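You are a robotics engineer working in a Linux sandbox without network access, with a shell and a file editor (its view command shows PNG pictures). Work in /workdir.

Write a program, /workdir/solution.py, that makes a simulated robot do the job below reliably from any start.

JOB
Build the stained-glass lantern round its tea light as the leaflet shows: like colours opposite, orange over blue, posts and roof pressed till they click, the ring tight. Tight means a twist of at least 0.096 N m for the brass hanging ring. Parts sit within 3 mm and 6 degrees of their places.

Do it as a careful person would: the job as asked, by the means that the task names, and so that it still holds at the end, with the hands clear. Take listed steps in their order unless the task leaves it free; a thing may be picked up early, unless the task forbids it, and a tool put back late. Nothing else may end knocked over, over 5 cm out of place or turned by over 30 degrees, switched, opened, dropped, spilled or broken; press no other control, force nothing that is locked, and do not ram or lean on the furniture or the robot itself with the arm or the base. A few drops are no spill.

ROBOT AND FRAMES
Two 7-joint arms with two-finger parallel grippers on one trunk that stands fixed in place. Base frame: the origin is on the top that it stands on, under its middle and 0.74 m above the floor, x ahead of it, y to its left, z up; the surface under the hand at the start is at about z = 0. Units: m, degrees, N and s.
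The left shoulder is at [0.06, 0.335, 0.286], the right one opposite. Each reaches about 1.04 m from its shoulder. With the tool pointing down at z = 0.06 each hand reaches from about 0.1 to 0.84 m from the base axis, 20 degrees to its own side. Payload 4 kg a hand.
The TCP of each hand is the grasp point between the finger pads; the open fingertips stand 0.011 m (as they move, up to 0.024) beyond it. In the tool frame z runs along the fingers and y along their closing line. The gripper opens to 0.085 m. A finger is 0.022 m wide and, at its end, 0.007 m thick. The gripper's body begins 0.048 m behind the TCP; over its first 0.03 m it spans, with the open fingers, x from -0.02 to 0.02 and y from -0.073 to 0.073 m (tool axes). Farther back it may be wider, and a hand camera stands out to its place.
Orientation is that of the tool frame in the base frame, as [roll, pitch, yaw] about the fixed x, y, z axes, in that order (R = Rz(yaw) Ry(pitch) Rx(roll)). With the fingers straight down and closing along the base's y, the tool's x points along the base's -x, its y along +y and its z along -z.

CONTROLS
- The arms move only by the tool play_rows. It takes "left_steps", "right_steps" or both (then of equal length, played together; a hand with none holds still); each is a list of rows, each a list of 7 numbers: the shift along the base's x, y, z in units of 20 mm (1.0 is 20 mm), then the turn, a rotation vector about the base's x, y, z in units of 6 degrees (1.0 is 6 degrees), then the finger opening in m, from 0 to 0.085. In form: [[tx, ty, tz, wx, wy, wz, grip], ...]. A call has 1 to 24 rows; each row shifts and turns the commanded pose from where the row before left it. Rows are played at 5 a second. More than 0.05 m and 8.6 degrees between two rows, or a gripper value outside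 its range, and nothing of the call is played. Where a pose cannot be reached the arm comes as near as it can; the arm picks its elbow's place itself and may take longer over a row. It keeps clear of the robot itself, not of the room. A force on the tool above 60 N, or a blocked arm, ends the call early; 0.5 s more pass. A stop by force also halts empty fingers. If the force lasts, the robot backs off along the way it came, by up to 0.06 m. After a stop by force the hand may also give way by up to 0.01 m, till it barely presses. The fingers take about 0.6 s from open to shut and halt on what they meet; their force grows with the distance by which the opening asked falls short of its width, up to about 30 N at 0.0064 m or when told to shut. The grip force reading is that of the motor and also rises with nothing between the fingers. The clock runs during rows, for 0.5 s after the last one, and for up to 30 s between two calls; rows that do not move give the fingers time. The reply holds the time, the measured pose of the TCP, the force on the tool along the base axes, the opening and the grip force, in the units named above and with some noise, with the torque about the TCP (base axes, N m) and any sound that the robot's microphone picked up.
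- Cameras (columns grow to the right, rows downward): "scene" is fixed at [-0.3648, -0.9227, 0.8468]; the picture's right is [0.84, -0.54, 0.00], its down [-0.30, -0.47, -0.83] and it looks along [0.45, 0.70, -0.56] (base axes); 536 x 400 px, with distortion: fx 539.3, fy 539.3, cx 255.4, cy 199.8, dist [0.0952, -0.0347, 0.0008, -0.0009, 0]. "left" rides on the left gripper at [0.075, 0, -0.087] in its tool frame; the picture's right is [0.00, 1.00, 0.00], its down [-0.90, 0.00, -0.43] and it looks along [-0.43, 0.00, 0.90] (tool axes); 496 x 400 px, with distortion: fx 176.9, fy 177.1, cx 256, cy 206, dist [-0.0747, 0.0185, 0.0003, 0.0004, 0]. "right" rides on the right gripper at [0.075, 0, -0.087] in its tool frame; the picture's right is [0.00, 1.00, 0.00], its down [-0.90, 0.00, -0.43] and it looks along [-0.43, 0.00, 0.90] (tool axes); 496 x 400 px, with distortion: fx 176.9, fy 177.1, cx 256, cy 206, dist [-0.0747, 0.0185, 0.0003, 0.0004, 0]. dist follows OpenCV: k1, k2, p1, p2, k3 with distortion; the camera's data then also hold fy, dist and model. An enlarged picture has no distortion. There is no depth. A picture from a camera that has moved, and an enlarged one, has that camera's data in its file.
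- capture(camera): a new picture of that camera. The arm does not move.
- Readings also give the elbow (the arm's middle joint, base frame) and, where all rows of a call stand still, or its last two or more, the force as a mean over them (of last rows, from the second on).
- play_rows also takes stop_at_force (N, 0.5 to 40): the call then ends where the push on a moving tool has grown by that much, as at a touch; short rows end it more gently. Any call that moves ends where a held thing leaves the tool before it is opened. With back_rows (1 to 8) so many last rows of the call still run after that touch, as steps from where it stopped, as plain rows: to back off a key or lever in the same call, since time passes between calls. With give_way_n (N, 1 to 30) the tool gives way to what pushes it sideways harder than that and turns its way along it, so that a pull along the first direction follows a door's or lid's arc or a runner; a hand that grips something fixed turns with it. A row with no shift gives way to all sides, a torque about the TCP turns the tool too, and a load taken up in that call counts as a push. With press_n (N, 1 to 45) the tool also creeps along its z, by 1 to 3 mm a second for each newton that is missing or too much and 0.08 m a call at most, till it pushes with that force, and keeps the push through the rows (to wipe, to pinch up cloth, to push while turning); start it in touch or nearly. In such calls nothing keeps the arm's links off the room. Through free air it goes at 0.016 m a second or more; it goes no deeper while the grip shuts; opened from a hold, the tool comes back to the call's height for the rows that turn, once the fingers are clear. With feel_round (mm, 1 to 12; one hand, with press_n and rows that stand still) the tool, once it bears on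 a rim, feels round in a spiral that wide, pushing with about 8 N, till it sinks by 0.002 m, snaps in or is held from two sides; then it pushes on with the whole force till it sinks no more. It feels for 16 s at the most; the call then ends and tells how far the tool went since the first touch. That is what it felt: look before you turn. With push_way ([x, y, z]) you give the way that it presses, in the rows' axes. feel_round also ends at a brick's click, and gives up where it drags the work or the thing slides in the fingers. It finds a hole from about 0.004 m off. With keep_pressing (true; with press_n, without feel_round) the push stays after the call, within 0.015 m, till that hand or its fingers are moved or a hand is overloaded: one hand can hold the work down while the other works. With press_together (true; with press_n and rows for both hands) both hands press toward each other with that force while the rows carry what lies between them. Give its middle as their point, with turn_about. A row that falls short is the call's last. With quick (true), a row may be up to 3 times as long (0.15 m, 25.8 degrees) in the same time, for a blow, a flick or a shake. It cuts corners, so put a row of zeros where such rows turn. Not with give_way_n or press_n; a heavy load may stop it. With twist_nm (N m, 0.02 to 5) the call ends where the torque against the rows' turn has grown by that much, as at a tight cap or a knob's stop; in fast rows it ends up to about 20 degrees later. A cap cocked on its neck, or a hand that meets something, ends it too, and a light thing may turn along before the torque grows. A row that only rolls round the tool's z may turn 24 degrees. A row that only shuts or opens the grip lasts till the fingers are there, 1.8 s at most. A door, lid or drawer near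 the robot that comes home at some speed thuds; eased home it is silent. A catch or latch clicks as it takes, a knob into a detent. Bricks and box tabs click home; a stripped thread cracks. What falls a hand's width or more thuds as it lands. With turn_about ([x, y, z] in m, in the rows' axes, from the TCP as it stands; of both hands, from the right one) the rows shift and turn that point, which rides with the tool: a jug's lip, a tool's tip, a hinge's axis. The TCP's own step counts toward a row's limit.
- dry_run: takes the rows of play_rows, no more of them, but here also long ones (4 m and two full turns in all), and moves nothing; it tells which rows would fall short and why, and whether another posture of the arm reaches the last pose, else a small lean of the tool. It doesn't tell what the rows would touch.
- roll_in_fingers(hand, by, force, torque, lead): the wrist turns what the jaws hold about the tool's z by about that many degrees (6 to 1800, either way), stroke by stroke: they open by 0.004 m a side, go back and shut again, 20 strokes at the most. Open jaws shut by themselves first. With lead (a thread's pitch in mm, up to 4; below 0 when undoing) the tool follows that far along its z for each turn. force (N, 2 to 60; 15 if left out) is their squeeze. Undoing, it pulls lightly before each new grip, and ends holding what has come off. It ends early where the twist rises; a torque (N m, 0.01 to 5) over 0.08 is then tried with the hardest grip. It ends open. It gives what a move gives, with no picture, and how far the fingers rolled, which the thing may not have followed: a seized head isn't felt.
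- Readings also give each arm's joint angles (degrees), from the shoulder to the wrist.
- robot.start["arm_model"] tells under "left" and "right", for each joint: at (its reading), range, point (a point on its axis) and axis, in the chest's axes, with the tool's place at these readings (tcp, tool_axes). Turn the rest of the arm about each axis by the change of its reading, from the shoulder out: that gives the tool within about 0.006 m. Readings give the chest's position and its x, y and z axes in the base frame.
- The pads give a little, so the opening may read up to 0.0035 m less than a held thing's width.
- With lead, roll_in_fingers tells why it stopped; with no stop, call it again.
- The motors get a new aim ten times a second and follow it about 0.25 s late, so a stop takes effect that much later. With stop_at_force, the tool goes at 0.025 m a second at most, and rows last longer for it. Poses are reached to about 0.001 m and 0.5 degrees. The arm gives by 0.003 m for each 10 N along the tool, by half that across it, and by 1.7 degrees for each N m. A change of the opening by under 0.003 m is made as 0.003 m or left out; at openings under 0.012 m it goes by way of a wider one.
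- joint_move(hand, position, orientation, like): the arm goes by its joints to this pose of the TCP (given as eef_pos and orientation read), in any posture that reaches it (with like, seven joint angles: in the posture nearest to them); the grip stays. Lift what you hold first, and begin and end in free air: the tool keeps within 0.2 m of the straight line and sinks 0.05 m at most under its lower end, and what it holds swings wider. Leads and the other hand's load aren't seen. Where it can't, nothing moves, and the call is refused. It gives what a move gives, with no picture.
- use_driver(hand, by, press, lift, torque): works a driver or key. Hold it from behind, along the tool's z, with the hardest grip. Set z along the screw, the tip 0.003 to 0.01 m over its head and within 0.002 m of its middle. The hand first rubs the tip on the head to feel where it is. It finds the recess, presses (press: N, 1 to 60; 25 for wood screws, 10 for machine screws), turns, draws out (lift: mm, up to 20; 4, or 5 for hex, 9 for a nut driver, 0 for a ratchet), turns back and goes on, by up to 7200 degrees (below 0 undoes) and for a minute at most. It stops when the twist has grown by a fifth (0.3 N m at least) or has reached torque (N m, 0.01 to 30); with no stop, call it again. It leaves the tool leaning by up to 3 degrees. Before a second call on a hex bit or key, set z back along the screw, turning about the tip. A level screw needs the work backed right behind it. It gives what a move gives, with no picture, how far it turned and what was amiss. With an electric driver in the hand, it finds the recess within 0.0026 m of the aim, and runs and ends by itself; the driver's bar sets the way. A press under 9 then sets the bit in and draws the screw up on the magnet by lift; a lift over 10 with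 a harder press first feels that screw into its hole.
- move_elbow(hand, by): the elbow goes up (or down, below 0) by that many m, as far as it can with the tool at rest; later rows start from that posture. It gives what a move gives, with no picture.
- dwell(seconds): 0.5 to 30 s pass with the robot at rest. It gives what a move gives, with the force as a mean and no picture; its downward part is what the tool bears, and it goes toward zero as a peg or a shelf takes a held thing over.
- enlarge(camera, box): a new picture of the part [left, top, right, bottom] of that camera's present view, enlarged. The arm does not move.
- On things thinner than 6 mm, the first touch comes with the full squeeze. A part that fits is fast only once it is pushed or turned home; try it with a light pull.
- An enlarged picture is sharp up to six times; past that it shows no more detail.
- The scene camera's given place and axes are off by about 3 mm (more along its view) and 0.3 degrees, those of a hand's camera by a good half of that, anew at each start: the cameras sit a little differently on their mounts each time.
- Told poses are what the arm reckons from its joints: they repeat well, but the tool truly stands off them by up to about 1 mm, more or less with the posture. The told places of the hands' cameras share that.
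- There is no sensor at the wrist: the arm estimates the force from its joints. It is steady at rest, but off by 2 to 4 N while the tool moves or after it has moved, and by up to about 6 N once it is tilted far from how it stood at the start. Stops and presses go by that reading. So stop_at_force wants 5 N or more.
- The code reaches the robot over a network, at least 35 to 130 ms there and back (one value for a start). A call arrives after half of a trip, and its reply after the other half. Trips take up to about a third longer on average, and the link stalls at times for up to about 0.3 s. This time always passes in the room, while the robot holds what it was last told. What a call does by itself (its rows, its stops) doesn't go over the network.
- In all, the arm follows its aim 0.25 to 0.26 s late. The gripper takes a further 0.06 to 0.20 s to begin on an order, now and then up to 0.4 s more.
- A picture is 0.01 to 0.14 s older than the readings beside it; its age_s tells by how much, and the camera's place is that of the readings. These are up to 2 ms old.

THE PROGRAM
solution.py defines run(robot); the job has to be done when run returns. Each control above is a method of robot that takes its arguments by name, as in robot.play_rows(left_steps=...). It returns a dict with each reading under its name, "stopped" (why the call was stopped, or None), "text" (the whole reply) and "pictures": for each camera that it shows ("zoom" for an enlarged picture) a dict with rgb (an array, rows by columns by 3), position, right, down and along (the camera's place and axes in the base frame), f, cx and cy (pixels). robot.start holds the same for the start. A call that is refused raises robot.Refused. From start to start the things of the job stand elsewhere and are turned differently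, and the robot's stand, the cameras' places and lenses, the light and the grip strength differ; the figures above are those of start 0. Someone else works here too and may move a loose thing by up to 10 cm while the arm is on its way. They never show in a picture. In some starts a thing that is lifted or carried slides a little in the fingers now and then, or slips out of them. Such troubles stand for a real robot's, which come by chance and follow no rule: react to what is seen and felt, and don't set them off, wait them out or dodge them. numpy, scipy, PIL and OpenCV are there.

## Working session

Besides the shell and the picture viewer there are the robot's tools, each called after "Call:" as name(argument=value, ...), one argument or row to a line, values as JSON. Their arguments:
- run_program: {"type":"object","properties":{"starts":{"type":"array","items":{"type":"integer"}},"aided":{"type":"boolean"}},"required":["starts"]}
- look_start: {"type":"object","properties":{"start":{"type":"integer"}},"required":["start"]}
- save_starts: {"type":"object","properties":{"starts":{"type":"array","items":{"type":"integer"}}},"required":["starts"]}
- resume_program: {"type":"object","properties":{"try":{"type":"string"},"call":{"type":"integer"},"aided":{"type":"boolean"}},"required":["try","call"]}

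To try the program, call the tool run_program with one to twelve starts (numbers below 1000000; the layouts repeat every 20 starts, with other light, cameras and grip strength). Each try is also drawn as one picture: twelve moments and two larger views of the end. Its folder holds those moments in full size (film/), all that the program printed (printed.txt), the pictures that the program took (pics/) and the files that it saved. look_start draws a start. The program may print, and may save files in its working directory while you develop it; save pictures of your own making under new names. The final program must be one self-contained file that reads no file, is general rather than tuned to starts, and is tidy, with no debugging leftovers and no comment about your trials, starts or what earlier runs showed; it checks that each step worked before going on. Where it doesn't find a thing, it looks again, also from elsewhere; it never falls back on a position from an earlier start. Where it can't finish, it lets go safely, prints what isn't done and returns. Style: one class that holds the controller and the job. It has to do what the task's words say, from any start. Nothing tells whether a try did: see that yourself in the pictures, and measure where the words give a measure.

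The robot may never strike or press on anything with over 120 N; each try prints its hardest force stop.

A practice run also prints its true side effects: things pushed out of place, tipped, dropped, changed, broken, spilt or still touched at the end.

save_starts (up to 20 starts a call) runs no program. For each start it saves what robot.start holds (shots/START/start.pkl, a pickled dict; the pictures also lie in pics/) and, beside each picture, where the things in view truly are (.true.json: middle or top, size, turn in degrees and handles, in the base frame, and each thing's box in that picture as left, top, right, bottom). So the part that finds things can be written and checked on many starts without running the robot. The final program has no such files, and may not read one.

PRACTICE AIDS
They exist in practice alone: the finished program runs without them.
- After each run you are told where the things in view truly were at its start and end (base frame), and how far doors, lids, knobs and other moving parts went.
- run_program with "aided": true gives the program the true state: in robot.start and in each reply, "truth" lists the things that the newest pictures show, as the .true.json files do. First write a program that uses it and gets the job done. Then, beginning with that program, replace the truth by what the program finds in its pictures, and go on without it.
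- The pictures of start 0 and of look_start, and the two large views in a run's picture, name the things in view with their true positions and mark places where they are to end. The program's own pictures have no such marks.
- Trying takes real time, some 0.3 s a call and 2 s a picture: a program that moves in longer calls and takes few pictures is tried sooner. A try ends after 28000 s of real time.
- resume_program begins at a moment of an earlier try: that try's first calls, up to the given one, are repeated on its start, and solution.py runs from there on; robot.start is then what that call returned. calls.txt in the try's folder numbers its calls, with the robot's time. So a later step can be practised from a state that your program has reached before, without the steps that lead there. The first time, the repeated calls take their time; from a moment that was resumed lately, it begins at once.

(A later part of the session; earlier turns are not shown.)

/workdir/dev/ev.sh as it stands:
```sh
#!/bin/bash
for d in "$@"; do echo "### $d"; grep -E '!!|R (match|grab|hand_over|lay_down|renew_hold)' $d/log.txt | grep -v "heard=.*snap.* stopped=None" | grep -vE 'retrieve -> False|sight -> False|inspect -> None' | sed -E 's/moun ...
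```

Call:
run_program(
  starts=[218,300,301,303,304,305,307,310,311,313,315,317],
  aided=false,
)

```text
start 218: the program ran to its end; ended at 1095 s after 818 calls; force stops 0; side effects: none; picture: runs/032_start218/film.png
truly, at the start (base frame, m): white tea light middle [0.32, 0.2, 0.023], turned -90.0 degrees; tall blue pane middle [0.213, 0.065, 0.045], turned 0.0 degrees; grey glazing bar middle [0.213, 0.245, 0.028], turned 0.0 degrees; short orange pane middle [0.213, -0.165, 0.035], turned 0.0 degrees; tall blue pane middle [0.213, 0.11, 0.045], turned 0.0 degrees; grey glazing bar middle [0.213, 0.285, 0.028], turned 0.0 degrees; short orange pane middle [0.213, -0.21, 0.035], turned 0.0 degrees; tall green pane middle [0.213, 0.155, 0.045], turned 0.0 degrees; grey glazing bar middle [0.213, 0.325, 0.028], turned 0.0 degrees; short red pane middle [0.213, -0.255, 0.035], turned 0.0 degrees; tall green pane middle [0.213, 0.2, 0.045], turned 0.0 degrees; grey glazing bar middle [0.213, 0.365, 0.028], turned 0.0 degrees; short red pane middle [0.213, -0.3, 0.035], turned 0.0 degrees; grooved lantern post middle [0.273, -0.365, 0.073], turned -90.0 degrees; grooved lantern post middle [0.273, -0.425, 0.073], turned -90.0 degrees; grooved lantern post middle [0.217, -0.365, 0.073], turned -90.0 degrees
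truly, at the end (base frame, m): white tea light middle [0.231, -0.049, 0.037], turned -90.0 degrees; tall blue pane middle [0.189, -0.049, 0.059], turned 90.0 degrees; grey glazing bar middle [0.272, -0.049, 0.09], turned 90.0 degrees; short orange pane middle [0.188, -0.049, 0.111], turned -90.0 degrees; tall blue pane middle [0.273, -0.05, 0.059], turned 90.0 degrees; grey glazing bar middle [0.188, -0.049, 0.09], turned 90.0 degrees; short orange pane middle [0.272, -0.05, 0.111], turned -90.0 degrees; tall green pane middle [0.23, -0.008, 0.059], turned 0.0 degrees; grey glazing bar middle [0.231, -0.092, 0.09], turned 0.0 degrees; short red pane middle [0.23, -0.091, 0.111], turned 0.0 degrees; tall green pane middle [0.23, -0.092, 0.059], turned 0.0 degrees; grey glazing bar middle [0.23, -0.008, 0.09], turned 0.0 degrees; short red pane middle [0.231, -0.008, 0.111], turned 0.0 degrees; grooved lantern post middle [0.272, -0.008, 0.077], turned -90.0 degrees; grooved lantern post middle [0.188, -0.008, 0.077], turned -90.0 degrees; grooved lantern post middle [0.272, -0.092, 0.077], turned -90.0 degrees
The lantern is built.
t 1095.1 calls 818 pictures 190 clicks 5

start 300: the program ran to its end; ended at 959 s after 705 calls; force stops 0; side effects: none; picture: runs/032_start300/film.png
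truly, at the start (base frame, m): white tea light middle [0.32, 0.2, 0.023], turned -90.0 degrees; tall blue pane middle [0.213, 0.065, 0.045], turned 0.0 degrees; grey glazing bar middle [0.213, 0.245, 0.028], turned 0.0 degrees; short orange pane middle [0.213, -0.165, 0.035], turned 0.0 degrees; tall blue pane middle [0.213, 0.11, 0.045], turned 0.0 degrees; grey glazing bar middle [0.213, 0.285, 0.028], turned 0.0 degrees; short orange pane middle [0.213, -0.21, 0.035], turned 0.0 degrees; tall green pane middle [0.213, 0.155, 0.045], turned 0.0 degrees; grey glazing bar middle [0.213, 0.325, 0.028], turned 0.0 degrees; short red pane middle [0.213, -0.255, 0.035], turned 0.0 degrees; tall green pane middle [0.213, 0.2, 0.045], turned 0.0 degrees; grey glazing bar middle [0.213, 0.365, 0.028], turned 0.0 degrees; short red pane middle [0.213, -0.3, 0.035], turned 0.0 degrees; grooved lantern post middle [0.273, -0.365, 0.073], turned -90.0 degrees; grooved lantern post middle [0.273, -0.425, 0.073], turned -90.0 degrees; grooved lantern post middle [0.217, -0.365, 0.073], turned -90.0 degrees
truly, at the end (base frame, m): white tea light middle [0.231, -0.05, 0.037], turned -90.0 degrees; tall blue pane middle [0.188, -0.05, 0.059], turned 90.0 degrees; grey glazing bar middle [0.272, -0.05, 0.09], turned 90.0 degrees; short orange pane middle [0.189, -0.05, 0.111], turned -90.0 degrees; tall blue pane middle [0.272, -0.05, 0.059], turned 90.0 degrees; grey glazing bar middle [0.189, -0.05, 0.09], turned 90.0 degrees; short orange pane middle [0.273, -0.05, 0.111], turned -90.0 degrees; tall green pane middle [0.23, -0.008, 0.059], turned 0.0 degrees; grey glazing bar middle [0.23, -0.092, 0.09], turned 0.0 degrees; short red pane middle [0.23, -0.092, 0.111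], turned 0.0 degrees; tall green pane middle [0.23, -0.092, 0.059], turned 0.0 degrees; grey glazing bar middle [0.23, -0.008, 0.09], turned 0.0 degrees; short red pane middle [0.231, -0.008, 0.111], turned 0.0 degrees; grooved lantern post middle [0.188, -0.008, 0.077], turned -90.0 degrees; grooved lantern post middle [0.272, -0.092, 0.077], turned -90.0 degrees; grooved lantern post middle [0.188, -0.092, 0.077], turned -90.0 degrees
The lantern is built.
t 958.9 calls 705 pictures 169 clicks 5

start 301: the program ran to its end; ended at 908 s after 687 calls; force stops 0; side effects: none; picture: runs/032_start301/film.png
truly, at the start (base frame, m): white tea light middle [0.32, 0.2, 0.023], turned -90.0 degrees; tall blue pane middle [0.213, 0.065, 0.045], turned 0.0 degrees; grey glazing bar middle [0.213, 0.245, 0.028], turned 0.0 degrees; short orange pane middle [0.213, -0.165, 0.035], turned 0.0 degrees; tall blue pane middle [0.213, 0.11, 0.045], turned 0.0 degrees; grey glazing bar middle [0.213, 0.285, 0.028], turned 0.0 degrees; short orange pane middle [0.213, -0.21, 0.035], turned 0.0 degrees; tall green pane middle [0.213, 0.155, 0.045], turned 0.0 degrees; grey glazing bar middle [0.213, 0.325, 0.028], turned 0.0 degrees; short red pane middle [0.213, -0.255, 0.035], turned 0.0 degrees; tall green pane middle [0.213, 0.2, 0.045], turned 0.0 degrees; grey glazing bar middle [0.213, 0.365, 0.028], turned 0.0 degrees; short red pane middle [0.213, -0.3, 0.035], turned 0.0 degrees; grooved lantern post middle [0.273, -0.365, 0.073], turned -90.0 degrees; grooved lantern post middle [0.273, -0.425, 0.073], turned -90.0 degrees; grooved lantern post middle [0.217, -0.365, 0.073], turned -90.0 degrees
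truly, at the end (base frame, m): white tea light middle [0.231, -0.05, 0.037], turned -90.0 degrees; tall blue pane middle [0.189, -0.051, 0.059], turned 90.0 degrees; grey glazing bar middle [0.272, -0.051, 0.09], turned 90.0 degrees; short orange pane middle [0.188, -0.051, 0.111], turned -90.0 degrees; tall blue pane middle [0.272, -0.051, 0.059], turned 90.0 degrees; grey glazing bar middle [0.188, -0.051, 0.09], turned 90.0 degrees; short orange pane middle [0.273, -0.051, 0.111], turned -90.0 degrees; tall green pane middle [0.231, -0.008, 0.059], turned 0.0 degrees; grey glazing bar middle [0.231, -0.092, 0.09], turned 0.0 degrees; short red pane middle [0.231, -0.092, 0.111], turned 0.0 degrees; tall green pane middle [0.23, -0.092, 0.059], turned 0.0 degrees; grey glazing bar middle [0.23, -0.009, 0.09], turned 0.0 degrees; grooved lantern post middle [0.189, -0.008, 0.077], turned -90.0 degrees; grooved lantern post middle [0.272, -0.093, 0.077], turned -90.0 degrees; grooved lantern post middle [0.188, -0.092, 0.077], turned -90.0 degrees; copper lantern roof middle [0.23, -0.05, 0.158], turned -90.0 degrees
The lantern is built.
t 907.9 calls 687 pictures 169 clicks 5

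start 303: the program ran to its end; ended at 934 s after 693 calls; force stops 0; side effects: none; picture: runs/032_start303/film.png
truly, at the start (base frame, m): white tea light middle [0.32, 0.2, 0.023], turned -90.0 degrees; tall blue pane middle [0.213, 0.065, 0.045], turned 0.0 degrees; grey glazing bar middle [0.213, 0.245, 0.028], turned 0.0 degrees; short orange pane middle [0.213, -0.165, 0.035], turned 0.0 degrees; tall blue pane middle [0.213, 0.11, 0.045], turned 0.0 degrees; grey glazing bar middle [0.213, 0.285, 0.028], turned 0.0 degrees; short orange pane middle [0.213, -0.21, 0.035], turned 0.0 degrees; tall green pane middle [0.213, 0.155, 0.045], turned 0.0 degrees; grey glazing bar middle [0.213, 0.325, 0.028], turned 0.0 degrees; short red pane middle [0.213, -0.255, 0.035], turned 0.0 degrees; tall green pane middle [0.213, 0.2, 0.045], turned 0.0 degrees; grey glazing bar middle [0.213, 0.365, 0.028], turned 0.0 degrees; short red pane middle [0.213, -0.3, 0.035], turned 0.0 degrees; grooved lantern post middle [0.273, -0.365, 0.073], turned -90.0 degrees; grooved lantern post middle [0.273, -0.425, 0.073], turned -90.0 degrees; grooved lantern post middle [0.217, -0.365, 0.073], turned -90.0 degrees
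truly, at the end (base frame, m): white tea light middle [0.23, -0.05, 0.037], turned -90.0 degrees; tall blue pane middle [0.188, -0.05, 0.059], turned 90.0 degrees; grey glazing bar middle [0.272, -0.05, 0.09], turned 90.0 degrees; short orange pane middle [0.188, -0.05, 0.111], turned -90.0 degrees; tall blue pane middle [0.272, -0.05, 0.059], turned 90.0 degrees; grey glazing bar middle [0.188, -0.05, 0.09], turned 89.0 degrees; short orange pane middle [0.271, -0.05, 0.111], turned -90.0 degrees; tall green pane middle [0.23, -0.008, 0.059], turned 0.0 degrees; grey glazing bar middle [0.229, -0.092, 0.09], turned 0.0 degrees; short red pane middle [0.229, -0.091, 0.111], turned 0.0 degrees; tall green pane middle [0.23, -0.092, 0.059], turned 0.0 degrees; grey glazing bar middle [0.23, -0.008, 0.09], turned 0.0 degrees; grooved lantern post middle [0.188, -0.008, 0.077], turned -90.0 degrees; grooved lantern post middle [0.272, -0.092, 0.077], turned -90.0 degrees; grooved lantern post middle [0.188, -0.092, 0.077], turned -90.0 degrees; copper lantern roof middle [0.23, -0.05, 0.158], turned -90.0 degrees
The lantern is built.
t 933.9 calls 693 pictures 169 clicks 5

start 304: the program ran to its end; ended at 886 s after 684 calls; force stops 0; side effects: none; picture: runs/032_start304/film.png
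truly, at the start (base frame, m): white tea light middle [0.32, 0.2, 0.023], turned -90.0 degrees; tall blue pane middle [0.213, 0.065, 0.045], turned 0.0 degrees; grey glazing bar middle [0.213, 0.245, 0.028], turned 0.0 degrees; short orange pane middle [0.213, -0.165, 0.035], turned 0.0 degrees; tall blue pane middle [0.213, 0.11, 0.045], turned 0.0 degrees; grey glazing bar middle [0.213, 0.285, 0.028], turned 0.0 degrees; short orange pane middle [0.213, -0.21, 0.035], turned 0.0 degrees; tall green pane middle [0.213, 0.155, 0.045], turned 0.0 degrees; grey glazing bar middle [0.213, 0.325, 0.028], turned 0.0 degrees; short red pane middle [0.213, -0.255, 0.035], turned 0.0 degrees; tall green pane middle [0.213, 0.2, 0.045], turned 0.0 degrees; grey glazing bar middle [0.213, 0.365, 0.028], turned 0.0 degrees; short red pane middle [0.213, -0.3, 0.035], turned 0.0 degrees; grooved lantern post middle [0.273, -0.365, 0.073], turned -90.0 degrees; grooved lantern post middle [0.273, -0.425, 0.073], turned -90.0 degrees; grooved lantern post middle [0.217, -0.365, 0.073], turned -90.0 degrees
truly, at the end (base frame, m): white tea light middle [0.231, -0.05, 0.037], turned -90.0 degrees; tall blue pane middle [0.188, -0.049, 0.059], turned 90.0 degrees; grey glazing bar middle [0.273, -0.05, 0.09], turned 90.0 degrees; short orange pane middle [0.188, -0.05, 0.111], turned -90.0 degrees; tall blue pane middle [0.273, -0.05, 0.059], turned 90.0 degrees; grey glazing bar middle [0.188, -0.049, 0.09], turned 90.0 degrees; short orange pane middle [0.272, -0.05, 0.111], turned -90.0 degrees; tall green pane middle [0.231, -0.008, 0.059], turned 0.0 degrees; grey glazing bar middle [0.23, -0.092, 0.09], turned 0.0 degrees; short red pane middle [0.23, -0.091, 0.111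], turned 0.0 degrees; tall green pane middle [0.231, -0.092, 0.059], turned 0.0 degrees; grey glazing bar middle [0.23, -0.007, 0.09], turned 0.0 degrees; short red pane middle [0.23, -0.007, 0.111], turned 0.0 degrees; grooved lantern post middle [0.273, -0.008, 0.077], turned -90.0 degrees; grooved lantern post middle [0.189, -0.008, 0.077], turned -90.0 degrees; grooved lantern post middle [0.272, -0.092, 0.077], turned -90.0 degrees
The lantern is built.
t 886.3 calls 684 pictures 169 clicks 5

start 305: the program ran to its end; ended at 953 s after 729 calls; force stops 0; side effects: none; picture: runs/032_start305/film.png
truly, at the start (base frame, m): white tea light middle [0.32, 0.2, 0.023], turned -90.0 degrees; tall blue pane middle [0.213, 0.065, 0.045], turned 0.0 degrees; grey glazing bar middle [0.213, 0.245, 0.028], turned 0.0 degrees; short orange pane middle [0.213, -0.165, 0.035], turned 0.0 degrees; tall blue pane middle [0.213, 0.11, 0.045], turned 0.0 degrees; grey glazing bar middle [0.213, 0.285, 0.028], turned 0.0 degrees; short orange pane middle [0.213, -0.21, 0.035], turned 0.0 degrees; tall green pane middle [0.213, 0.155, 0.045], turned 0.0 degrees; grey glazing bar middle [0.213, 0.325, 0.028], turned 0.0 degrees; short red pane middle [0.213, -0.255, 0.035], turned 0.0 degrees; tall green pane middle [0.213, 0.2, 0.045], turned 0.0 degrees; grey glazing bar middle [0.213, 0.365, 0.028], turned 0.0 degrees; short red pane middle [0.213, -0.3, 0.035], turned 0.0 degrees; grooved lantern post middle [0.273, -0.365, 0.073], turned -90.0 degrees; grooved lantern post middle [0.273, -0.425, 0.073], turned -90.0 degrees; grooved lantern post middle [0.217, -0.365, 0.073], turned -90.0 degrees
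truly, at the end (base frame, m): white tea light middle [0.23, -0.05, 0.037], turned -90.0 degrees; tall blue pane middle [0.189, -0.05, 0.059], turned 90.0 degrees; grey glazing bar middle [0.273, -0.05, 0.09], turned 90.0 degrees; short orange pane middle [0.188, -0.049, 0.111], turned -90.0 degrees; tall blue pane middle [0.273, -0.05, 0.059], turned 90.0 degrees; grey glazing bar middle [0.189, -0.05, 0.09], turned 90.0 degrees; short orange pane middle [0.272, -0.05, 0.111], turned -90.0 degrees; tall green pane middle [0.23, -0.008, 0.059], turned 0.0 degrees; grey glazing bar middle [0.23, -0.092, 0.09], turned 0.0 degrees; short red pane middle [0.23, -0.091, 0.111], turned 0.0 degrees; tall green pane middle [0.231, -0.092, 0.059], turned 0.0 degrees; grey glazing bar middle [0.231, -0.008, 0.09], turned 0.0 degrees; grooved lantern post middle [0.272, -0.092, 0.077], turned -90.0 degrees; grooved lantern post middle [0.188, -0.092, 0.077], turned -90.0 degrees; copper lantern roof middle [0.23, -0.05, 0.158], turned -90.0 degrees; brass hanging ring middle [0.23, -0.05, 0.202], turned -1.0 degrees
The lantern is built.
t 953.0 calls 729 pictures 173 clicks 5

start 307: the program ran to its end; ended at 1030 s after 762 calls; force stops 0; side effects: none; picture: runs/032_start307/film.png
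truly, at the start (base frame, m): white tea light middle [0.32, 0.2, 0.023], turned -90.0 degrees; tall blue pane middle [0.213, 0.065, 0.045], turned 0.0 degrees; grey glazing bar middle [0.213, 0.245, 0.028], turned 0.0 degrees; short orange pane middle [0.213, -0.165, 0.035], turned 0.0 degrees; tall blue pane middle [0.213, 0.11, 0.045], turned 0.0 degrees; grey glazing bar middle [0.213, 0.285, 0.028], turned 0.0 degrees; short orange pane middle [0.213, -0.21, 0.035], turned 0.0 degrees; tall green pane middle [0.213, 0.155, 0.045], turned 0.0 degrees; grey glazing bar middle [0.213, 0.325, 0.028], turned 0.0 degrees; short red pane middle [0.213, -0.255, 0.035], turned 0.0 degrees; tall green pane middle [0.213, 0.2, 0.045], turned 0.0 degrees; grey glazing bar middle [0.213, 0.365, 0.028], turned 0.0 degrees; short red pane middle [0.213, -0.3, 0.035], turned 0.0 degrees; grooved lantern post middle [0.273, -0.365, 0.073], turned -90.0 degrees; grooved lantern post middle [0.273, -0.425, 0.073], turned -90.0 degrees; grooved lantern post middle [0.217, -0.365, 0.073], turned -90.0 degrees
truly, at the end (base frame, m): white tea light middle [0.23, -0.05, 0.037], turned -90.0 degrees; tall blue pane middle [0.188, -0.05, 0.059], turned 90.0 degrees; grey glazing bar middle [0.272, -0.05, 0.09], turned 90.0 degrees; short orange pane middle [0.189, -0.05, 0.111], turned -90.0 degrees; tall blue pane middle [0.272, -0.049, 0.059], turned 90.0 degrees; grey glazing bar middle [0.189, -0.05, 0.09], turned 90.0 degrees; short orange pane middle [0.273, -0.05, 0.111], turned -90.0 degrees; tall green pane middle [0.231, -0.008, 0.059], turned 0.0 degrees; grey glazing bar middle [0.23, -0.092, 0.09], turned 0.0 degrees; short red pane middle [0.23, -0.092, 0.111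], turned 0.0 degrees; tall green pane middle [0.231, -0.092, 0.059], turned 0.0 degrees; grey glazing bar middle [0.23, -0.008, 0.09], turned 0.0 degrees; short red pane middle [0.231, -0.008, 0.111], turned 0.0 degrees; grooved lantern post middle [0.188, -0.008, 0.077], turned -90.0 degrees; grooved lantern post middle [0.272, -0.092, 0.077], turned -90.0 degrees; grooved lantern post middle [0.188, -0.092, 0.077], turned -90.0 degrees
The lantern is built.
t 1030.4 calls 762 pictures 179 clicks 5

start 310: the program ran to its end; ended at 1029 s after 749 calls; force stops 0; side effects: none; picture: runs/032_start310/film.png
truly, at the start (base frame, m): white tea light middle [0.32, 0.2, 0.023], turned -90.0 degrees; tall blue pane middle [0.213, 0.065, 0.045], turned 0.0 degrees; grey glazing bar middle [0.213, 0.245, 0.028], turned 0.0 degrees; short orange pane middle [0.213, -0.165, 0.035], turned 0.0 degrees; tall blue pane middle [0.213, 0.11, 0.045], turned 0.0 degrees; grey glazing bar middle [0.213, 0.285, 0.028], turned 0.0 degrees; short orange pane middle [0.213, -0.21, 0.035], turned 0.0 degrees; tall green pane middle [0.213, 0.155, 0.045], turned 0.0 degrees; grey glazing bar middle [0.213, 0.325, 0.028], turned 0.0 degrees; short red pane middle [0.213, -0.255, 0.035], turned 0.0 degrees; tall green pane middle [0.213, 0.2, 0.045], turned 0.0 degrees; grey glazing bar middle [0.213, 0.365, 0.028], turned 0.0 degrees; short red pane middle [0.213, -0.3, 0.035], turned 0.0 degrees; grooved lantern post middle [0.273, -0.365, 0.073], turned -90.0 degrees; grooved lantern post middle [0.273, -0.425, 0.073], turned -90.0 degrees; grooved lantern post middle [0.217, -0.365, 0.073], turned -90.0 degrees
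truly, at the end (base frame, m): white tea light middle [0.23, -0.05, 0.037], turned -90.0 degrees; tall blue pane middle [0.188, -0.05, 0.059], turned 89.0 degrees; grey glazing bar middle [0.272, -0.05, 0.09], turned 89.0 degrees; short orange pane middle [0.188, -0.05, 0.111], turned -90.0 degrees; tall blue pane middle [0.272, -0.051, 0.059], turned 89.0 degrees; grey glazing bar middle [0.188, -0.05, 0.09], turned 89.0 degrees; short orange pane middle [0.272, -0.051, 0.111], turned -90.0 degrees; tall green pane middle [0.23, -0.008, 0.059], turned -1.0 degrees; grey glazing bar middle [0.229, -0.092, 0.09], turned -1.0 degrees; short red pane middle [0.23, -0.092, 0.111], turned 0.0 degrees; tall green pane middle [0.23, -0.092, 0.059], turned 0.0 degrees; grey glazing bar middle [0.23, -0.008, 0.09], turned -1.0 degrees; grooved lantern post middle [0.188, -0.008, 0.077], turned -91.0 degrees; grooved lantern post middle [0.272, -0.092, 0.077], turned -91.0 degrees; grooved lantern post middle [0.188, -0.092, 0.077], turned -91.0 degrees; copper lantern roof middle [0.23, -0.05, 0.158], turned -91.0 degrees
The lantern is built.
t 1028.9 calls 749 pictures 176 clicks 5

start 311: the program ran to its end; ended at 955 s after 748 calls; force stops 0; side effects: none; picture: runs/032_start311/film.png
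truly, at the start (base frame, m): white tea light middle [0.32, 0.2, 0.023], turned -90.0 degrees; tall blue pane middle [0.213, 0.065, 0.045], turned 0.0 degrees; grey glazing bar middle [0.213, 0.245, 0.028], turned 0.0 degrees; short orange pane middle [0.213, -0.165, 0.035], turned 0.0 degrees; tall blue pane middle [0.213, 0.11, 0.045], turned 0.0 degrees; grey glazing bar middle [0.213, 0.285, 0.028], turned 0.0 degrees; short orange pane middle [0.213, -0.21, 0.035], turned 0.0 degrees; tall green pane middle [0.213, 0.155, 0.045], turned 0.0 degrees; grey glazing bar middle [0.213, 0.325, 0.028], turned 0.0 degrees; short red pane middle [0.213, -0.255, 0.035], turned 0.0 degrees; tall green pane middle [0.213, 0.2, 0.045], turned 0.0 degrees; grey glazing bar middle [0.213, 0.365, 0.028], turned 0.0 degrees; short red pane middle [0.213, -0.3, 0.035], turned 0.0 degrees; grooved lantern post middle [0.273, -0.365, 0.073], turned -90.0 degrees; grooved lantern post middle [0.273, -0.425, 0.073], turned -90.0 degrees; grooved lantern post middle [0.217, -0.365, 0.073], turned -90.0 degrees
truly, at the end (base frame, m): white tea light middle [0.23, -0.05, 0.037], turned -90.0 degrees; tall blue pane middle [0.188, -0.05, 0.059], turned 90.0 degrees; grey glazing bar middle [0.272, -0.05, 0.09], turned 90.0 degrees; short orange pane middle [0.188, -0.05, 0.111], turned -90.0 degrees; tall blue pane middle [0.272, -0.05, 0.059], turned 90.0 degrees; grey glazing bar middle [0.188, -0.05, 0.09], turned 90.0 degrees; short orange pane middle [0.272, -0.05, 0.111], turned -90.0 degrees; tall green pane middle [0.231, -0.008, 0.059], turned 0.0 degrees; grey glazing bar middle [0.229, -0.092, 0.09], turned 0.0 degrees; short red pane middle [0.229, -0.092, 0.111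], turned 0.0 degrees; tall green pane middle [0.23, -0.092, 0.059], turned 0.0 degrees; grey glazing bar middle [0.23, -0.008, 0.09], turned 0.0 degrees; short red pane middle [0.23, -0.008, 0.111], turned 0.0 degrees; grooved lantern post middle [0.188, -0.008, 0.077], turned -91.0 degrees; grooved lantern post middle [0.272, -0.092, 0.077], turned -90.0 degrees; grooved lantern post middle [0.188, -0.092, 0.077], turned -90.0 degrees
The lantern is built.
t 954.8 calls 748 pictures 172 clicks 5

start 313: the program ran to its end; ended at 917 s after 699 calls; force stops 0; side effects: none; picture: runs/032_start313/film.png
truly, at the start (base frame, m): white tea light middle [0.32, 0.2, 0.023], turned -90.0 degrees; tall blue pane middle [0.213, 0.065, 0.045], turned 0.0 degrees; grey glazing bar middle [0.213, 0.245, 0.028], turned 0.0 degrees; short orange pane middle [0.213, -0.165, 0.035], turned 0.0 degrees; tall blue pane middle [0.213, 0.11, 0.045], turned 0.0 degrees; grey glazing bar middle [0.213, 0.285, 0.028], turned 0.0 degrees; short orange pane middle [0.213, -0.21, 0.035], turned 0.0 degrees; tall green pane middle [0.213, 0.155, 0.045], turned 0.0 degrees; grey glazing bar middle [0.213, 0.325, 0.028], turned 0.0 degrees; short red pane middle [0.213, -0.255, 0.035], turned 0.0 degrees; tall green pane middle [0.213, 0.2, 0.045], turned 0.0 degrees; grey glazing bar middle [0.213, 0.365, 0.028], turned 0.0 degrees; short red pane middle [0.213, -0.3, 0.035], turned 0.0 degrees; grooved lantern post middle [0.273, -0.365, 0.073], turned -90.0 degrees; grooved lantern post middle [0.273, -0.425, 0.073], turned -90.0 degrees; grooved lantern post middle [0.217, -0.365, 0.073], turned -90.0 degrees
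truly, at the end (base frame, m): white tea light middle [0.23, -0.05, 0.037], turned -90.0 degrees; tall blue pane middle [0.188, -0.05, 0.059], turned 89.0 degrees; grey glazing bar middle [0.272, -0.051, 0.09], turned 90.0 degrees; short orange pane middle [0.188, -0.049, 0.111], turned -90.0 degrees; tall blue pane middle [0.272, -0.051, 0.059], turned 90.0 degrees; grey glazing bar middle [0.188, -0.05, 0.09], turned 90.0 degrees; short orange pane middle [0.272, -0.05, 0.111], turned -91.0 degrees; tall green pane middle [0.23, -0.008, 0.059], turned 0.0 degrees; grey glazing bar middle [0.229, -0.092, 0.09], turned 0.0 degrees; short red pane middle [0.229, -0.092, 0.111], turned -1.0 degrees; tall green pane middle [0.229, -0.092, 0.059], turned -1.0 degrees; grey glazing bar middle [0.23, -0.008, 0.09], turned 0.0 degrees; short red pane middle [0.23, -0.007, 0.111], turned -1.0 degrees; grooved lantern post middle [0.188, -0.008, 0.077], turned -90.0 degrees; grooved lantern post middle [0.272, -0.092, 0.077], turned -90.0 degrees; grooved lantern post middle [0.188, -0.092, 0.077], turned -90.0 degrees
The lantern is built.
t 916.9 calls 699 pictures 173 clicks 5

start 315: the program ran to its end; ended at 993 s after 746 calls; force stops 0; side effects: none; picture: runs/032_start315/film.png
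truly, at the start (base frame, m): white tea light middle [0.32, 0.2, 0.023], turned -90.0 degrees; tall blue pane middle [0.213, 0.065, 0.045], turned 0.0 degrees; grey glazing bar middle [0.213, 0.245, 0.028], turned 0.0 degrees; short orange pane middle [0.213, -0.165, 0.035], turned 0.0 degrees; tall blue pane middle [0.213, 0.11, 0.045], turned 0.0 degrees; grey glazing bar middle [0.213, 0.285, 0.028], turned 0.0 degrees; short orange pane middle [0.213, -0.21, 0.035], turned 0.0 degrees; tall green pane middle [0.213, 0.155, 0.045], turned 0.0 degrees; grey glazing bar middle [0.213, 0.325, 0.028], turned 0.0 degrees; short red pane middle [0.213, -0.255, 0.035], turned 0.0 degrees; tall green pane middle [0.213, 0.2, 0.045], turned 0.0 degrees; grey glazing bar middle [0.213, 0.365, 0.028], turned 0.0 degrees; short red pane middle [0.213, -0.3, 0.035], turned 0.0 degrees; grooved lantern post middle [0.273, -0.365, 0.073], turned -90.0 degrees; grooved lantern post middle [0.273, -0.425, 0.073], turned -90.0 degrees; grooved lantern post middle [0.217, -0.365, 0.073], turned -90.0 degrees
truly, at the end (base frame, m): white tea light middle [0.23, -0.05, 0.037], turned -90.0 degrees; tall blue pane middle [0.188, -0.05, 0.059], turned 89.0 degrees; grey glazing bar middle [0.272, -0.051, 0.09], turned 89.0 degrees; short orange pane middle [0.188, -0.05, 0.111], turned -91.0 degrees; tall blue pane middle [0.272, -0.051, 0.059], turned 89.0 degrees; grey glazing bar middle [0.188, -0.049, 0.09], turned 89.0 degrees; short orange pane middle [0.272, -0.051, 0.111], turned -90.0 degrees; tall green pane middle [0.23, -0.008, 0.059], turned -1.0 degrees; grey glazing bar middle [0.229, -0.092, 0.09], turned -1.0 degrees; short red pane middle [0.23, -0.092,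 0.111], turned 0.0 degrees; tall green pane middle [0.229, -0.092, 0.059], turned -1.0 degrees; grey glazing bar middle [0.23, -0.008, 0.09], turned -1.0 degrees; grooved lantern post middle [0.272, -0.092, 0.077], turned -90.0 degrees; grooved lantern post middle [0.188, -0.092, 0.077], turned -90.0 degrees; copper lantern roof middle [0.23, -0.05, 0.158], turned -90.0 degrees; brass hanging ring middle [0.23, -0.05, 0.202], turned 0.0 degrees
The lantern is built.
t 992.6 calls 746 pictures 176 clicks 5

start 317: the program ran to its end; ended at 972 s after 734 calls; force stops 0; side effects: none; picture: runs/032_start317/film.png
truly, at the start (base frame, m): white tea light middle [0.32, 0.2, 0.023], turned -90.0 degrees; tall blue pane middle [0.213, 0.065, 0.045], turned 0.0 degrees; grey glazing bar middle [0.213, 0.245, 0.028], turned 0.0 degrees; short orange pane middle [0.213, -0.165, 0.035], turned 0.0 degrees; tall blue pane middle [0.213, 0.11, 0.045], turned 0.0 degrees; grey glazing bar middle [0.213, 0.285, 0.028], turned 0.0 degrees; short orange pane middle [0.213, -0.21, 0.035], turned 0.0 degrees; tall green pane middle [0.213, 0.155, 0.045], turned 0.0 degrees; grey glazing bar middle [0.213, 0.325, 0.028], turned 0.0 degrees; short red pane middle [0.213, -0.255, 0.035], turned 0.0 degrees; tall green pane middle [0.213, 0.2, 0.045], turned 0.0 degrees; grey glazing bar middle [0.213, 0.365, 0.028], turned 0.0 degrees; short red pane middle [0.213, -0.3, 0.035], turned 0.0 degrees; grooved lantern post middle [0.273, -0.365, 0.073], turned -90.0 degrees; grooved lantern post middle [0.273, -0.425, 0.073], turned -90.0 degrees; grooved lantern post middle [0.217, -0.365, 0.073], turned -90.0 degrees
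truly, at the end (base frame, m): white tea light middle [0.231, -0.05, 0.037], turned -90.0 degrees; tall blue pane middle [0.189, -0.049, 0.059], turned 90.0 degrees; grey glazing bar middle [0.272, -0.05, 0.09], turned 90.0 degrees; short orange pane middle [0.189, -0.049, 0.111], turned -90.0 degrees; tall blue pane middle [0.273, -0.049, 0.059], turned 90.0 degrees; grey glazing bar middle [0.189, -0.049, 0.09], turned 90.0 degrees; short orange pane middle [0.272, -0.05, 0.111], turned -90.0 degrees; tall green pane middle [0.231, -0.007, 0.059], turned 0.0 degrees; grey glazing bar middle [0.231, -0.091, 0.09], turned 0.0 degrees; short red pane middle [0.231, -0.092, 0.111], turned 0.0 degrees; tall green pane middle [0.231, -0.091, 0.059], turned 0.0 degrees; grey glazing bar middle [0.231, -0.007, 0.09], turned 0.0 degrees; short red pane middle [0.231, -0.007, 0.111], turned 0.0 degrees; grooved lantern post middle [0.273, -0.007, 0.077], turned -90.0 degrees; grooved lantern post middle [0.189, -0.007, 0.077], turned -86.0 degrees; grooved lantern post middle [0.273, -0.091, 0.077], turned -90.0 degrees
Stopped: a catch has come open.
Not done: roof, ring.
t 971.6 calls 734 pictures 146 clicks 4
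```

```bash
cd /workdir; W=150 dev/ev.sh runs/032*; grep -n '== step 1[5-8]' runs/032_start317/log.txt
```

```text
### runs/032_start218
 !! #136 step 3 slide 2.3
 !! #195 step 5 insert -> False
 R renew_hold -> None #203 t 281.4
 !! #291 step 8 insert -> False
 R renew_hold -> None #299 t 414.0
 !! #442 step 12 slide 1.1
 !! #513 step 14 insert -> False
 R renew_hold -> None #521 t 694.4
 !! #525 step 14 insert -> False
 R renew_hold -> None #533 t 715.1
 !! #566 step 15 insert -> False
 R renew_hold -> None #574 t 776.8
### runs/032_start300
 !! #418 t579.7 step 13 place/insert/sink heard=pop clicks=3 stopped=None
### runs/032_start301
 !! #230 t304.9 step 6 place/insert/sink heard=pop clicks=3 stopped=None
### runs/032_start303
### runs/032_start304
### runs/032_start305
 !! #449 step 14 insert -> False
 R renew_hold -> None #457 t 606.3
### runs/032_start307
 !! #100 step 2 slide 1.4
 !! #131 step 3 slide 10.4
 !! #193 step 5 insert -> False
 R renew_hold -> None #201 t 279.1
 !! #205 step 5 insert -> False
 R renew_hold -> None #213 t 299.3
 !! #483 step 15 insert -> False
 R renew_hold -> None #491 t 682.1
 !! #562 t768.4 step 17 place/secure/prod/press heard=pop clicks=3 stopped=None
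### runs/032_start310
 !! #105 step 2 slide 2.3
 !! #164 step 4 slide 2.9
 !! #248 step 7 insert -> False
 R renew_hold -> None #256 t 362.7
 !! #486 step 15 insert -> False
 R renew_hold -> None #494 t 693.7
### runs/032_start311
 !! #418 t534.6 step 12 place/insert/sink heard=pop clicks=3 stopped=None
 !! #558 t714.9 step 17 place/secure/prod/press heard=pop clicks=3 stopped=None
### runs/032_start313
 !! #451 step 15 insert -> False
 R renew_hold -> None #459 t 614.5
### runs/032_start315
 !! #74 step 1 slide 9.3
 !! #106 step 2 slide 2.0
 !! #332 step 10 slide 0.9
 !! #464 step 15 insert -> False
 R renew_hold -> None #472 t 648.4
 !! #476 step 15 insert -> False
 R renew_hold -> None #484 t 665.0
### runs/032_start317
 !! #277 step 8 insert -> False
 R renew_hold -> None #285 t 377.3
 !! #419 step 13 insert -> False
 R renew_hold -> None #427 t 568.7
 !! #462 step 14 insert -> False
 R renew_hold -> None #470 t 633.1
 !! #474 step 14 insert -> False
 R renew_hold -> None #482 t 653.2
 !! #486 step 14 insert -> False
 R renew_hold -> None #494 t 673.8
 !! #498 step 14 insert -> False
 R renew_hold -> None #506 t 693.4
 !! #510 step 14 insert -> False
 R renew_hold -> None #518 t 713.6
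 !! #532 t731.1 step 14 place/insert/sink heard=pop, pop clicks=2 stopped=stopped in row 10 (right hand): the force on the tool changed by as much as 
 !! #534 t733.1 step 14 place/insert/sink heard=pop clicks=2 stopped=stopped in row 2 (right hand): the force on the tool changed by as much as was as
 !! #536 t735.0 step 14 place/insert/sink heard=pop clicks=2 stopped=stopped in row 2 (right hand): the force on the tool changed by as much as was as
 !! #540 step 14 insert -> False
 R renew_hold -> None #548 t 755.4
 !! #627 step 16 insert -> False
 R renew_hold -> None #635 t 871.8
715:== step 15 red pane (0, -42, False) call 586 t 809.3
745:== step 16 red pane (0, 42, False) call 613 t 841.0
791:== step 17 roof (0, 0, False) call 652 t 889.7
```

```bash
cd /workdir; sed -n '/== step 17/,$p' runs/032_start317/log.txt | grep -v '^  M' | sed -E 's/ J \[.*//; s/ +/ /g; s/mount_part\///; s/ rot \[[^]]*\]//' | cut -c1-150 | sed -n '8,75p'
```

```text
 #662 t904.1 fetch/pick/take_up r n6 tcp [ 324.2 -240.3 104. ] foot [ 323.34 -240.11 42. ] F[1.4, 1.3, -2.5] Tz -0.17 op 26.0
 R fetch -> None #662 t 904.1
 #663 t907.2 place/sight/travel r n13 tcp [307.5 -46.5 221.6] foot [306.64 -46.31 159.6 ] F[-0.7, 0.7, -0.6] Tz -0.09 op 26.0
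 #665 t908.5 place/insert r n2 tcp [231.8 -50.1 221.5] foot [230.83 -49.91 159.5 ] F[3.9, 0.2, -3.5] Tz -0.19 op 26.0
 #667 t909.7 place/insert/line_up r n2 tcp [231.5 -49. 202. ] foot [230.53 -48.86 140. ] F[-0.7, 1.2, -1.5] Tz -0.27 op 26.0
 #668 t910.5 place/insert/line_up r n1 tcp [231.6 -49.5 198.8] foot [230.63 -49.47 136.8 ] F[0.4, 1.6, -0.4] Tz -0.16 op 26.0
 #669 t911.2 place/insert/line_up r n1 tcp [231.4 -49.5 197.5] foot [230.43 -49.47 135.5 ] F[1.0, 2.4, -0.6] Tz -0.2 op 26.0
 #670 t912.0 place/insert/line_up r n1 tcp [231.6 -49.6 196. ] foot [230.63 -49.46 134. ] F[0.9, 2.2, -1.1] Tz 0.0 op 26.0
 #671 t913.5 place/insert/sink r n5 tcp [230.9 -49.5 192. ] foot [229.82 -49.47 130. ] F[-1.4, 1.3, -1.1] Tz 0.0 op 26.0
 S sink left 0.1
 #672 t914.5 place/secure/let_go/set_grip r n1 tcp [231.8 -50.1 192. ] F[0.2, 0.8, -0.1] Tz -0.13 op 44.8
 #673 t916.0 place/secure/let_go r n5 tcp [232.1 -49.9 228.1] F[0.6, -0.1, -0.3] Tz -0.25 op 44.8
 #674 t917.0 place/secure/prod/travel r n2 tcp [230.4 -49.7 222.3] F[1.1, 1.5, 0.8] Tz -0.29 op 0.0
 #675 t919.3 place/secure/prod r n6 tcp [230.8 -49.3 214.2] F[1.0, 1.0, 0.6] Tz -0.22 op 0.0
 #676 t920.0 place/secure/prod/press r n1 tcp [230.7 -49.3 214.1] F[0.6, 0.4, 2.8] Tz -0.22 op 0.0
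 #677 t920.8 place/secure/prod/press r n1 tcp [230.8 -49.1 214. ] F[0.3, -0.9, 8.3] Tz -0.22 op 0.0
 #678 t921.6 place/secure/prod/press r n1 tcp [230.8 -48.9 213.9] F[0.1, -1.5, 11.0] Tz -0.22 op 0.0
 #679 t922.3 place/secure/prod/press r n1 tcp [230.7 -49. 213.9] F[0.6, -0.7, 13.1] Tz -0.22 op 0.0
 #680 t923.1 place/secure/prod/press r n1 tcp [230.6 -48.8 213.9] F[0.1, -2.0, 16.4] Tz -0.29 op 0.0
 #681 t923.8 place/secure/prod/press r n1 tcp [230.6 -48.8 213.7] F[1.1, -1.4, 18.9] Tz -0.29 op 0.0
 #682 t924.6 place/secure/prod/press r n1 tcp [230.3 -49.5 212.8] F[0.4, -2.8, 22.8] Tz -0.23 op 0.0
 !! #682 t924.6 step 17 place/secure/prod/press heard=snap, pop clicks=4 stopped=None
 #683 t925.4 place/secure/prod/press/ease_off r n1 tcp [230.3 -49.6 213. ] F[2.0, 2.1, 1.4] Tz -0.2 op 0.0
 #684 t926.1 place/secure/prod r n1 tcp [230. -49.4 224.6] F[2.0, 1.0, -2.0] Tz -0.16 op 0.0
 R prod 188.79999999999998
 #685 t927.5 let_go/set_grip r n1 tcp [229.9 -49.3 224.4] F[2.1, 1.0, -2.1] Tz -0.15 op 44.8
 #686 t929.0 let_go r n5 tcp [230.2 -49.5 260.2] F[0.8, 1.1, -1.1] Tz -0.28 op 44.8
 #688 t930.1 reseat/prod/travel r n2 tcp [230.8 -49.4 222. ] F[0.3, 1.4, -1.8] Tz -0.09 op 0.0
 #689 t931.8 reseat/prod r n6 tcp [230.5 -49.1 212.9] F[1.3, 0.5, 4.5] Tz -0.12 op 0.0
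 #690 t932.6 reseat/prod/press r n1 tcp [230.5 -49. 212.8] F[1.4, -1.3, 9.8] Tz -0.13 op 0.0
 #691 t933.4 reseat/prod/press r n1 tcp [230.4 -49. 212.8] F[1.3, -2.0, 12.5] Tz -0.12 op 0.0
 #692 t934.1 reseat/prod/press r n1 tcp [230.4 -48.9 212.7] F[1.1, -2.7, 15.3] Tz -0.13 op 0.0
 #693 t934.9 reseat/prod/press r n1 tcp [230.4 -48.9 212.7] F[0.8, -3.3, 18.0] Tz -0.13 op 0.0
 #694 t935.6 reseat/prod/press r n1 tcp [230.4 -48.9 212.7] F[0.4, -4.6, 23.6] Tz -0.13 op 0.0
 #695 t936.4 reseat/prod/press r n1 tcp [230.4 -48.8 212.7] F[0.2, -5.2, 26.1] Tz -0.13 op 0.0
 #696 t937.1 reseat/prod/press r n1 tcp [230.4 -48.8 212.6] F[0.0, -5.8, 28.7] Tz -0.14 op 0.0
 #697 t937.9 reseat/prod/press r n1 tcp [230.5 -48.8 212.6] F[-1.7, -5.7, 31.6] Tz -0.14 op 0.0
 #698 t938.7 reseat/prod/press r n1 tcp [230.4 -48.7 212.6] F[-0.5, -7.6, 36.8] Tz -0.14 op 0.0
 #699 t939.4 reseat/prod/press r n1 tcp [230.5 -48.7 212.6] F[-2.2, -7.5, 39.5] Tz -0.16 op 0.0
 #700 t940.2 reseat/prod/press r n1 tcp [230.4 -48.7 212.6] F[-0.9, -8.8, 42.4] Tz -0.14 op 0.0
 #701 t941.0 reseat/prod/press/ease_off r n1 tcp [230.4 -48.9 212.9] F[2.0, 0.7, 2.3] Tz -0.2 op 0.0
 #702 t941.7 reseat/prod r n1 tcp [230.2 -48.9 224.9] F[1.6, 2.6, -2.1] Tz -0.11 op 0.0
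 R prod 188.60000000000002
 #703 t942.7 reseat/prod/travel r n2 tcp [231.1 -49.6 222.4] F[1.8, 2.0, -1.8] Tz -0.19 op 0.0
 #704 t944.4 reseat/prod r n6 tcp [230.7 -49.2 213.1] F[1.7, -0.4, 3.7] Tz -0.41 op 0.0
 #705 t945.2 reseat/prod/press r n1 tcp [230.6 -49.2 213. ] F[1.4, -1.1, 6.5] Tz -0.42 op 0.0
 #706 t945.9 reseat/prod/press r n1 tcp [230.6 -49.1 213. ] F[0.9, -2.4, 12.0] Tz -0.42 op 0.0
 #707 t946.7 reseat/prod/press r n1 tcp [230.6 -49.2 212.9] F[0.9, -3.1, 15.3] Tz -0.43 op 0.0
 #708 t947.5 reseat/prod/press r n1 tcp [230.5 -49.2 212.9] F[1.3, -2.1, 16.8] Tz -0.42 op 0.0
 #709 t948.2 reseat/prod/press r n1 tcp [230.5 -49.1 212.9] F[0.2, -4.4, 20.0] Tz -0.43 op 0.0
 #710 t949.0 reseat/prod/press r n1 tcp [230.5 -49.1 212.8] F[0.8, -4.0, 24.8] Tz -0.42 op 0.0
 #711 t949.7 reseat/prod/press r n1 tcp [230.5 -49. 212.8] F[-0.3, -6.3, 28.1] Tz -0.42 op 0.0
 #712 t950.5 reseat/prod/press r n1 tcp [230.5 -49.1 212.8] F[0.4, -5.5, 30.2] Tz -0.41 op 0.0
 #713 t951.2 reseat/prod/press r n1 tcp [230.5 -49.1 212.8] F[0.0, -6.7, 35.6] Tz -0.42 op 0.0
 #714 t952.0 reseat/prod/press r n1 tcp [230.5 -49. 212.8] F[-0.1, -7.3, 38.4] Tz -0.42 op 0.0
 #715 t952.8 reseat/prod/press r n1 tcp [230.5 -49. 212.7] F[-0.3, -7.9, 41.0] Tz -0.42 op 0.0
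 #716 t953.5 reseat/prod/press/ease_off r n1 tcp [229.8 -49.5 212.8] F[2.0, 1.4, 0.9] Tz -0.41 op 0.0
 #717 t954.3 reseat/prod r n1 tcp [229.6 -49.6 224.7] F[0.7, 0.8, -1.9] Tz -0.33 op 0.0
 R prod 188.7
 #718 t955.3 reseat/prod/travel r n2 tcp [229.8 -49.7 222.3] F[0.7, 0.3, -1.5] Tz -0.03 op 0.0
 #719 t957.1 reseat/prod r n6 tcp [230.6 -49.5 213. ] F[0.2, 0.1, 3.1] Tz -0.22 op 0.0
 #720 t957.9 reseat/prod/press r n1 tcp [230.7 -49.4 212.9] F[0.6, -1.1, 6.2] Tz -0.22 op 0.0
 #721 t958.6 reseat/prod/press r n1 tcp [230.7 -49.4 212.9] F[0.4, -1.8, 9.0] Tz -0.22 op 0.0
 #722 t959.4 reseat/prod/press r n1 tcp [230.6 -49.4 212.8] F[0.0, -3.1, 14.4] Tz -0.22 op 0.0
 #723 t960.2 reseat/prod/press r n1 tcp [230.6 -49.3 212.8] F[-0.3, -3.8, 17.2] Tz -0.22 op 0.0
 #724 t960.9 reseat/prod/press r n1 tcp [230.6 -49.3 212.8] F[-0.5, -4.4, 20.0] Tz -0.23 op 0.0
 #725 t961.7 reseat/prod/press r n1 tcp [230.6 -49.3 212.7] F[-1.0, -5.6, 25.4] Tz -0.22 op 0.0
 #726 t962.4 reseat/prod/press r n1 tcp [230.6 -49.3 212.7] F[-1.2, -6.3, 28.1] Tz -0.23 op 0.0
```

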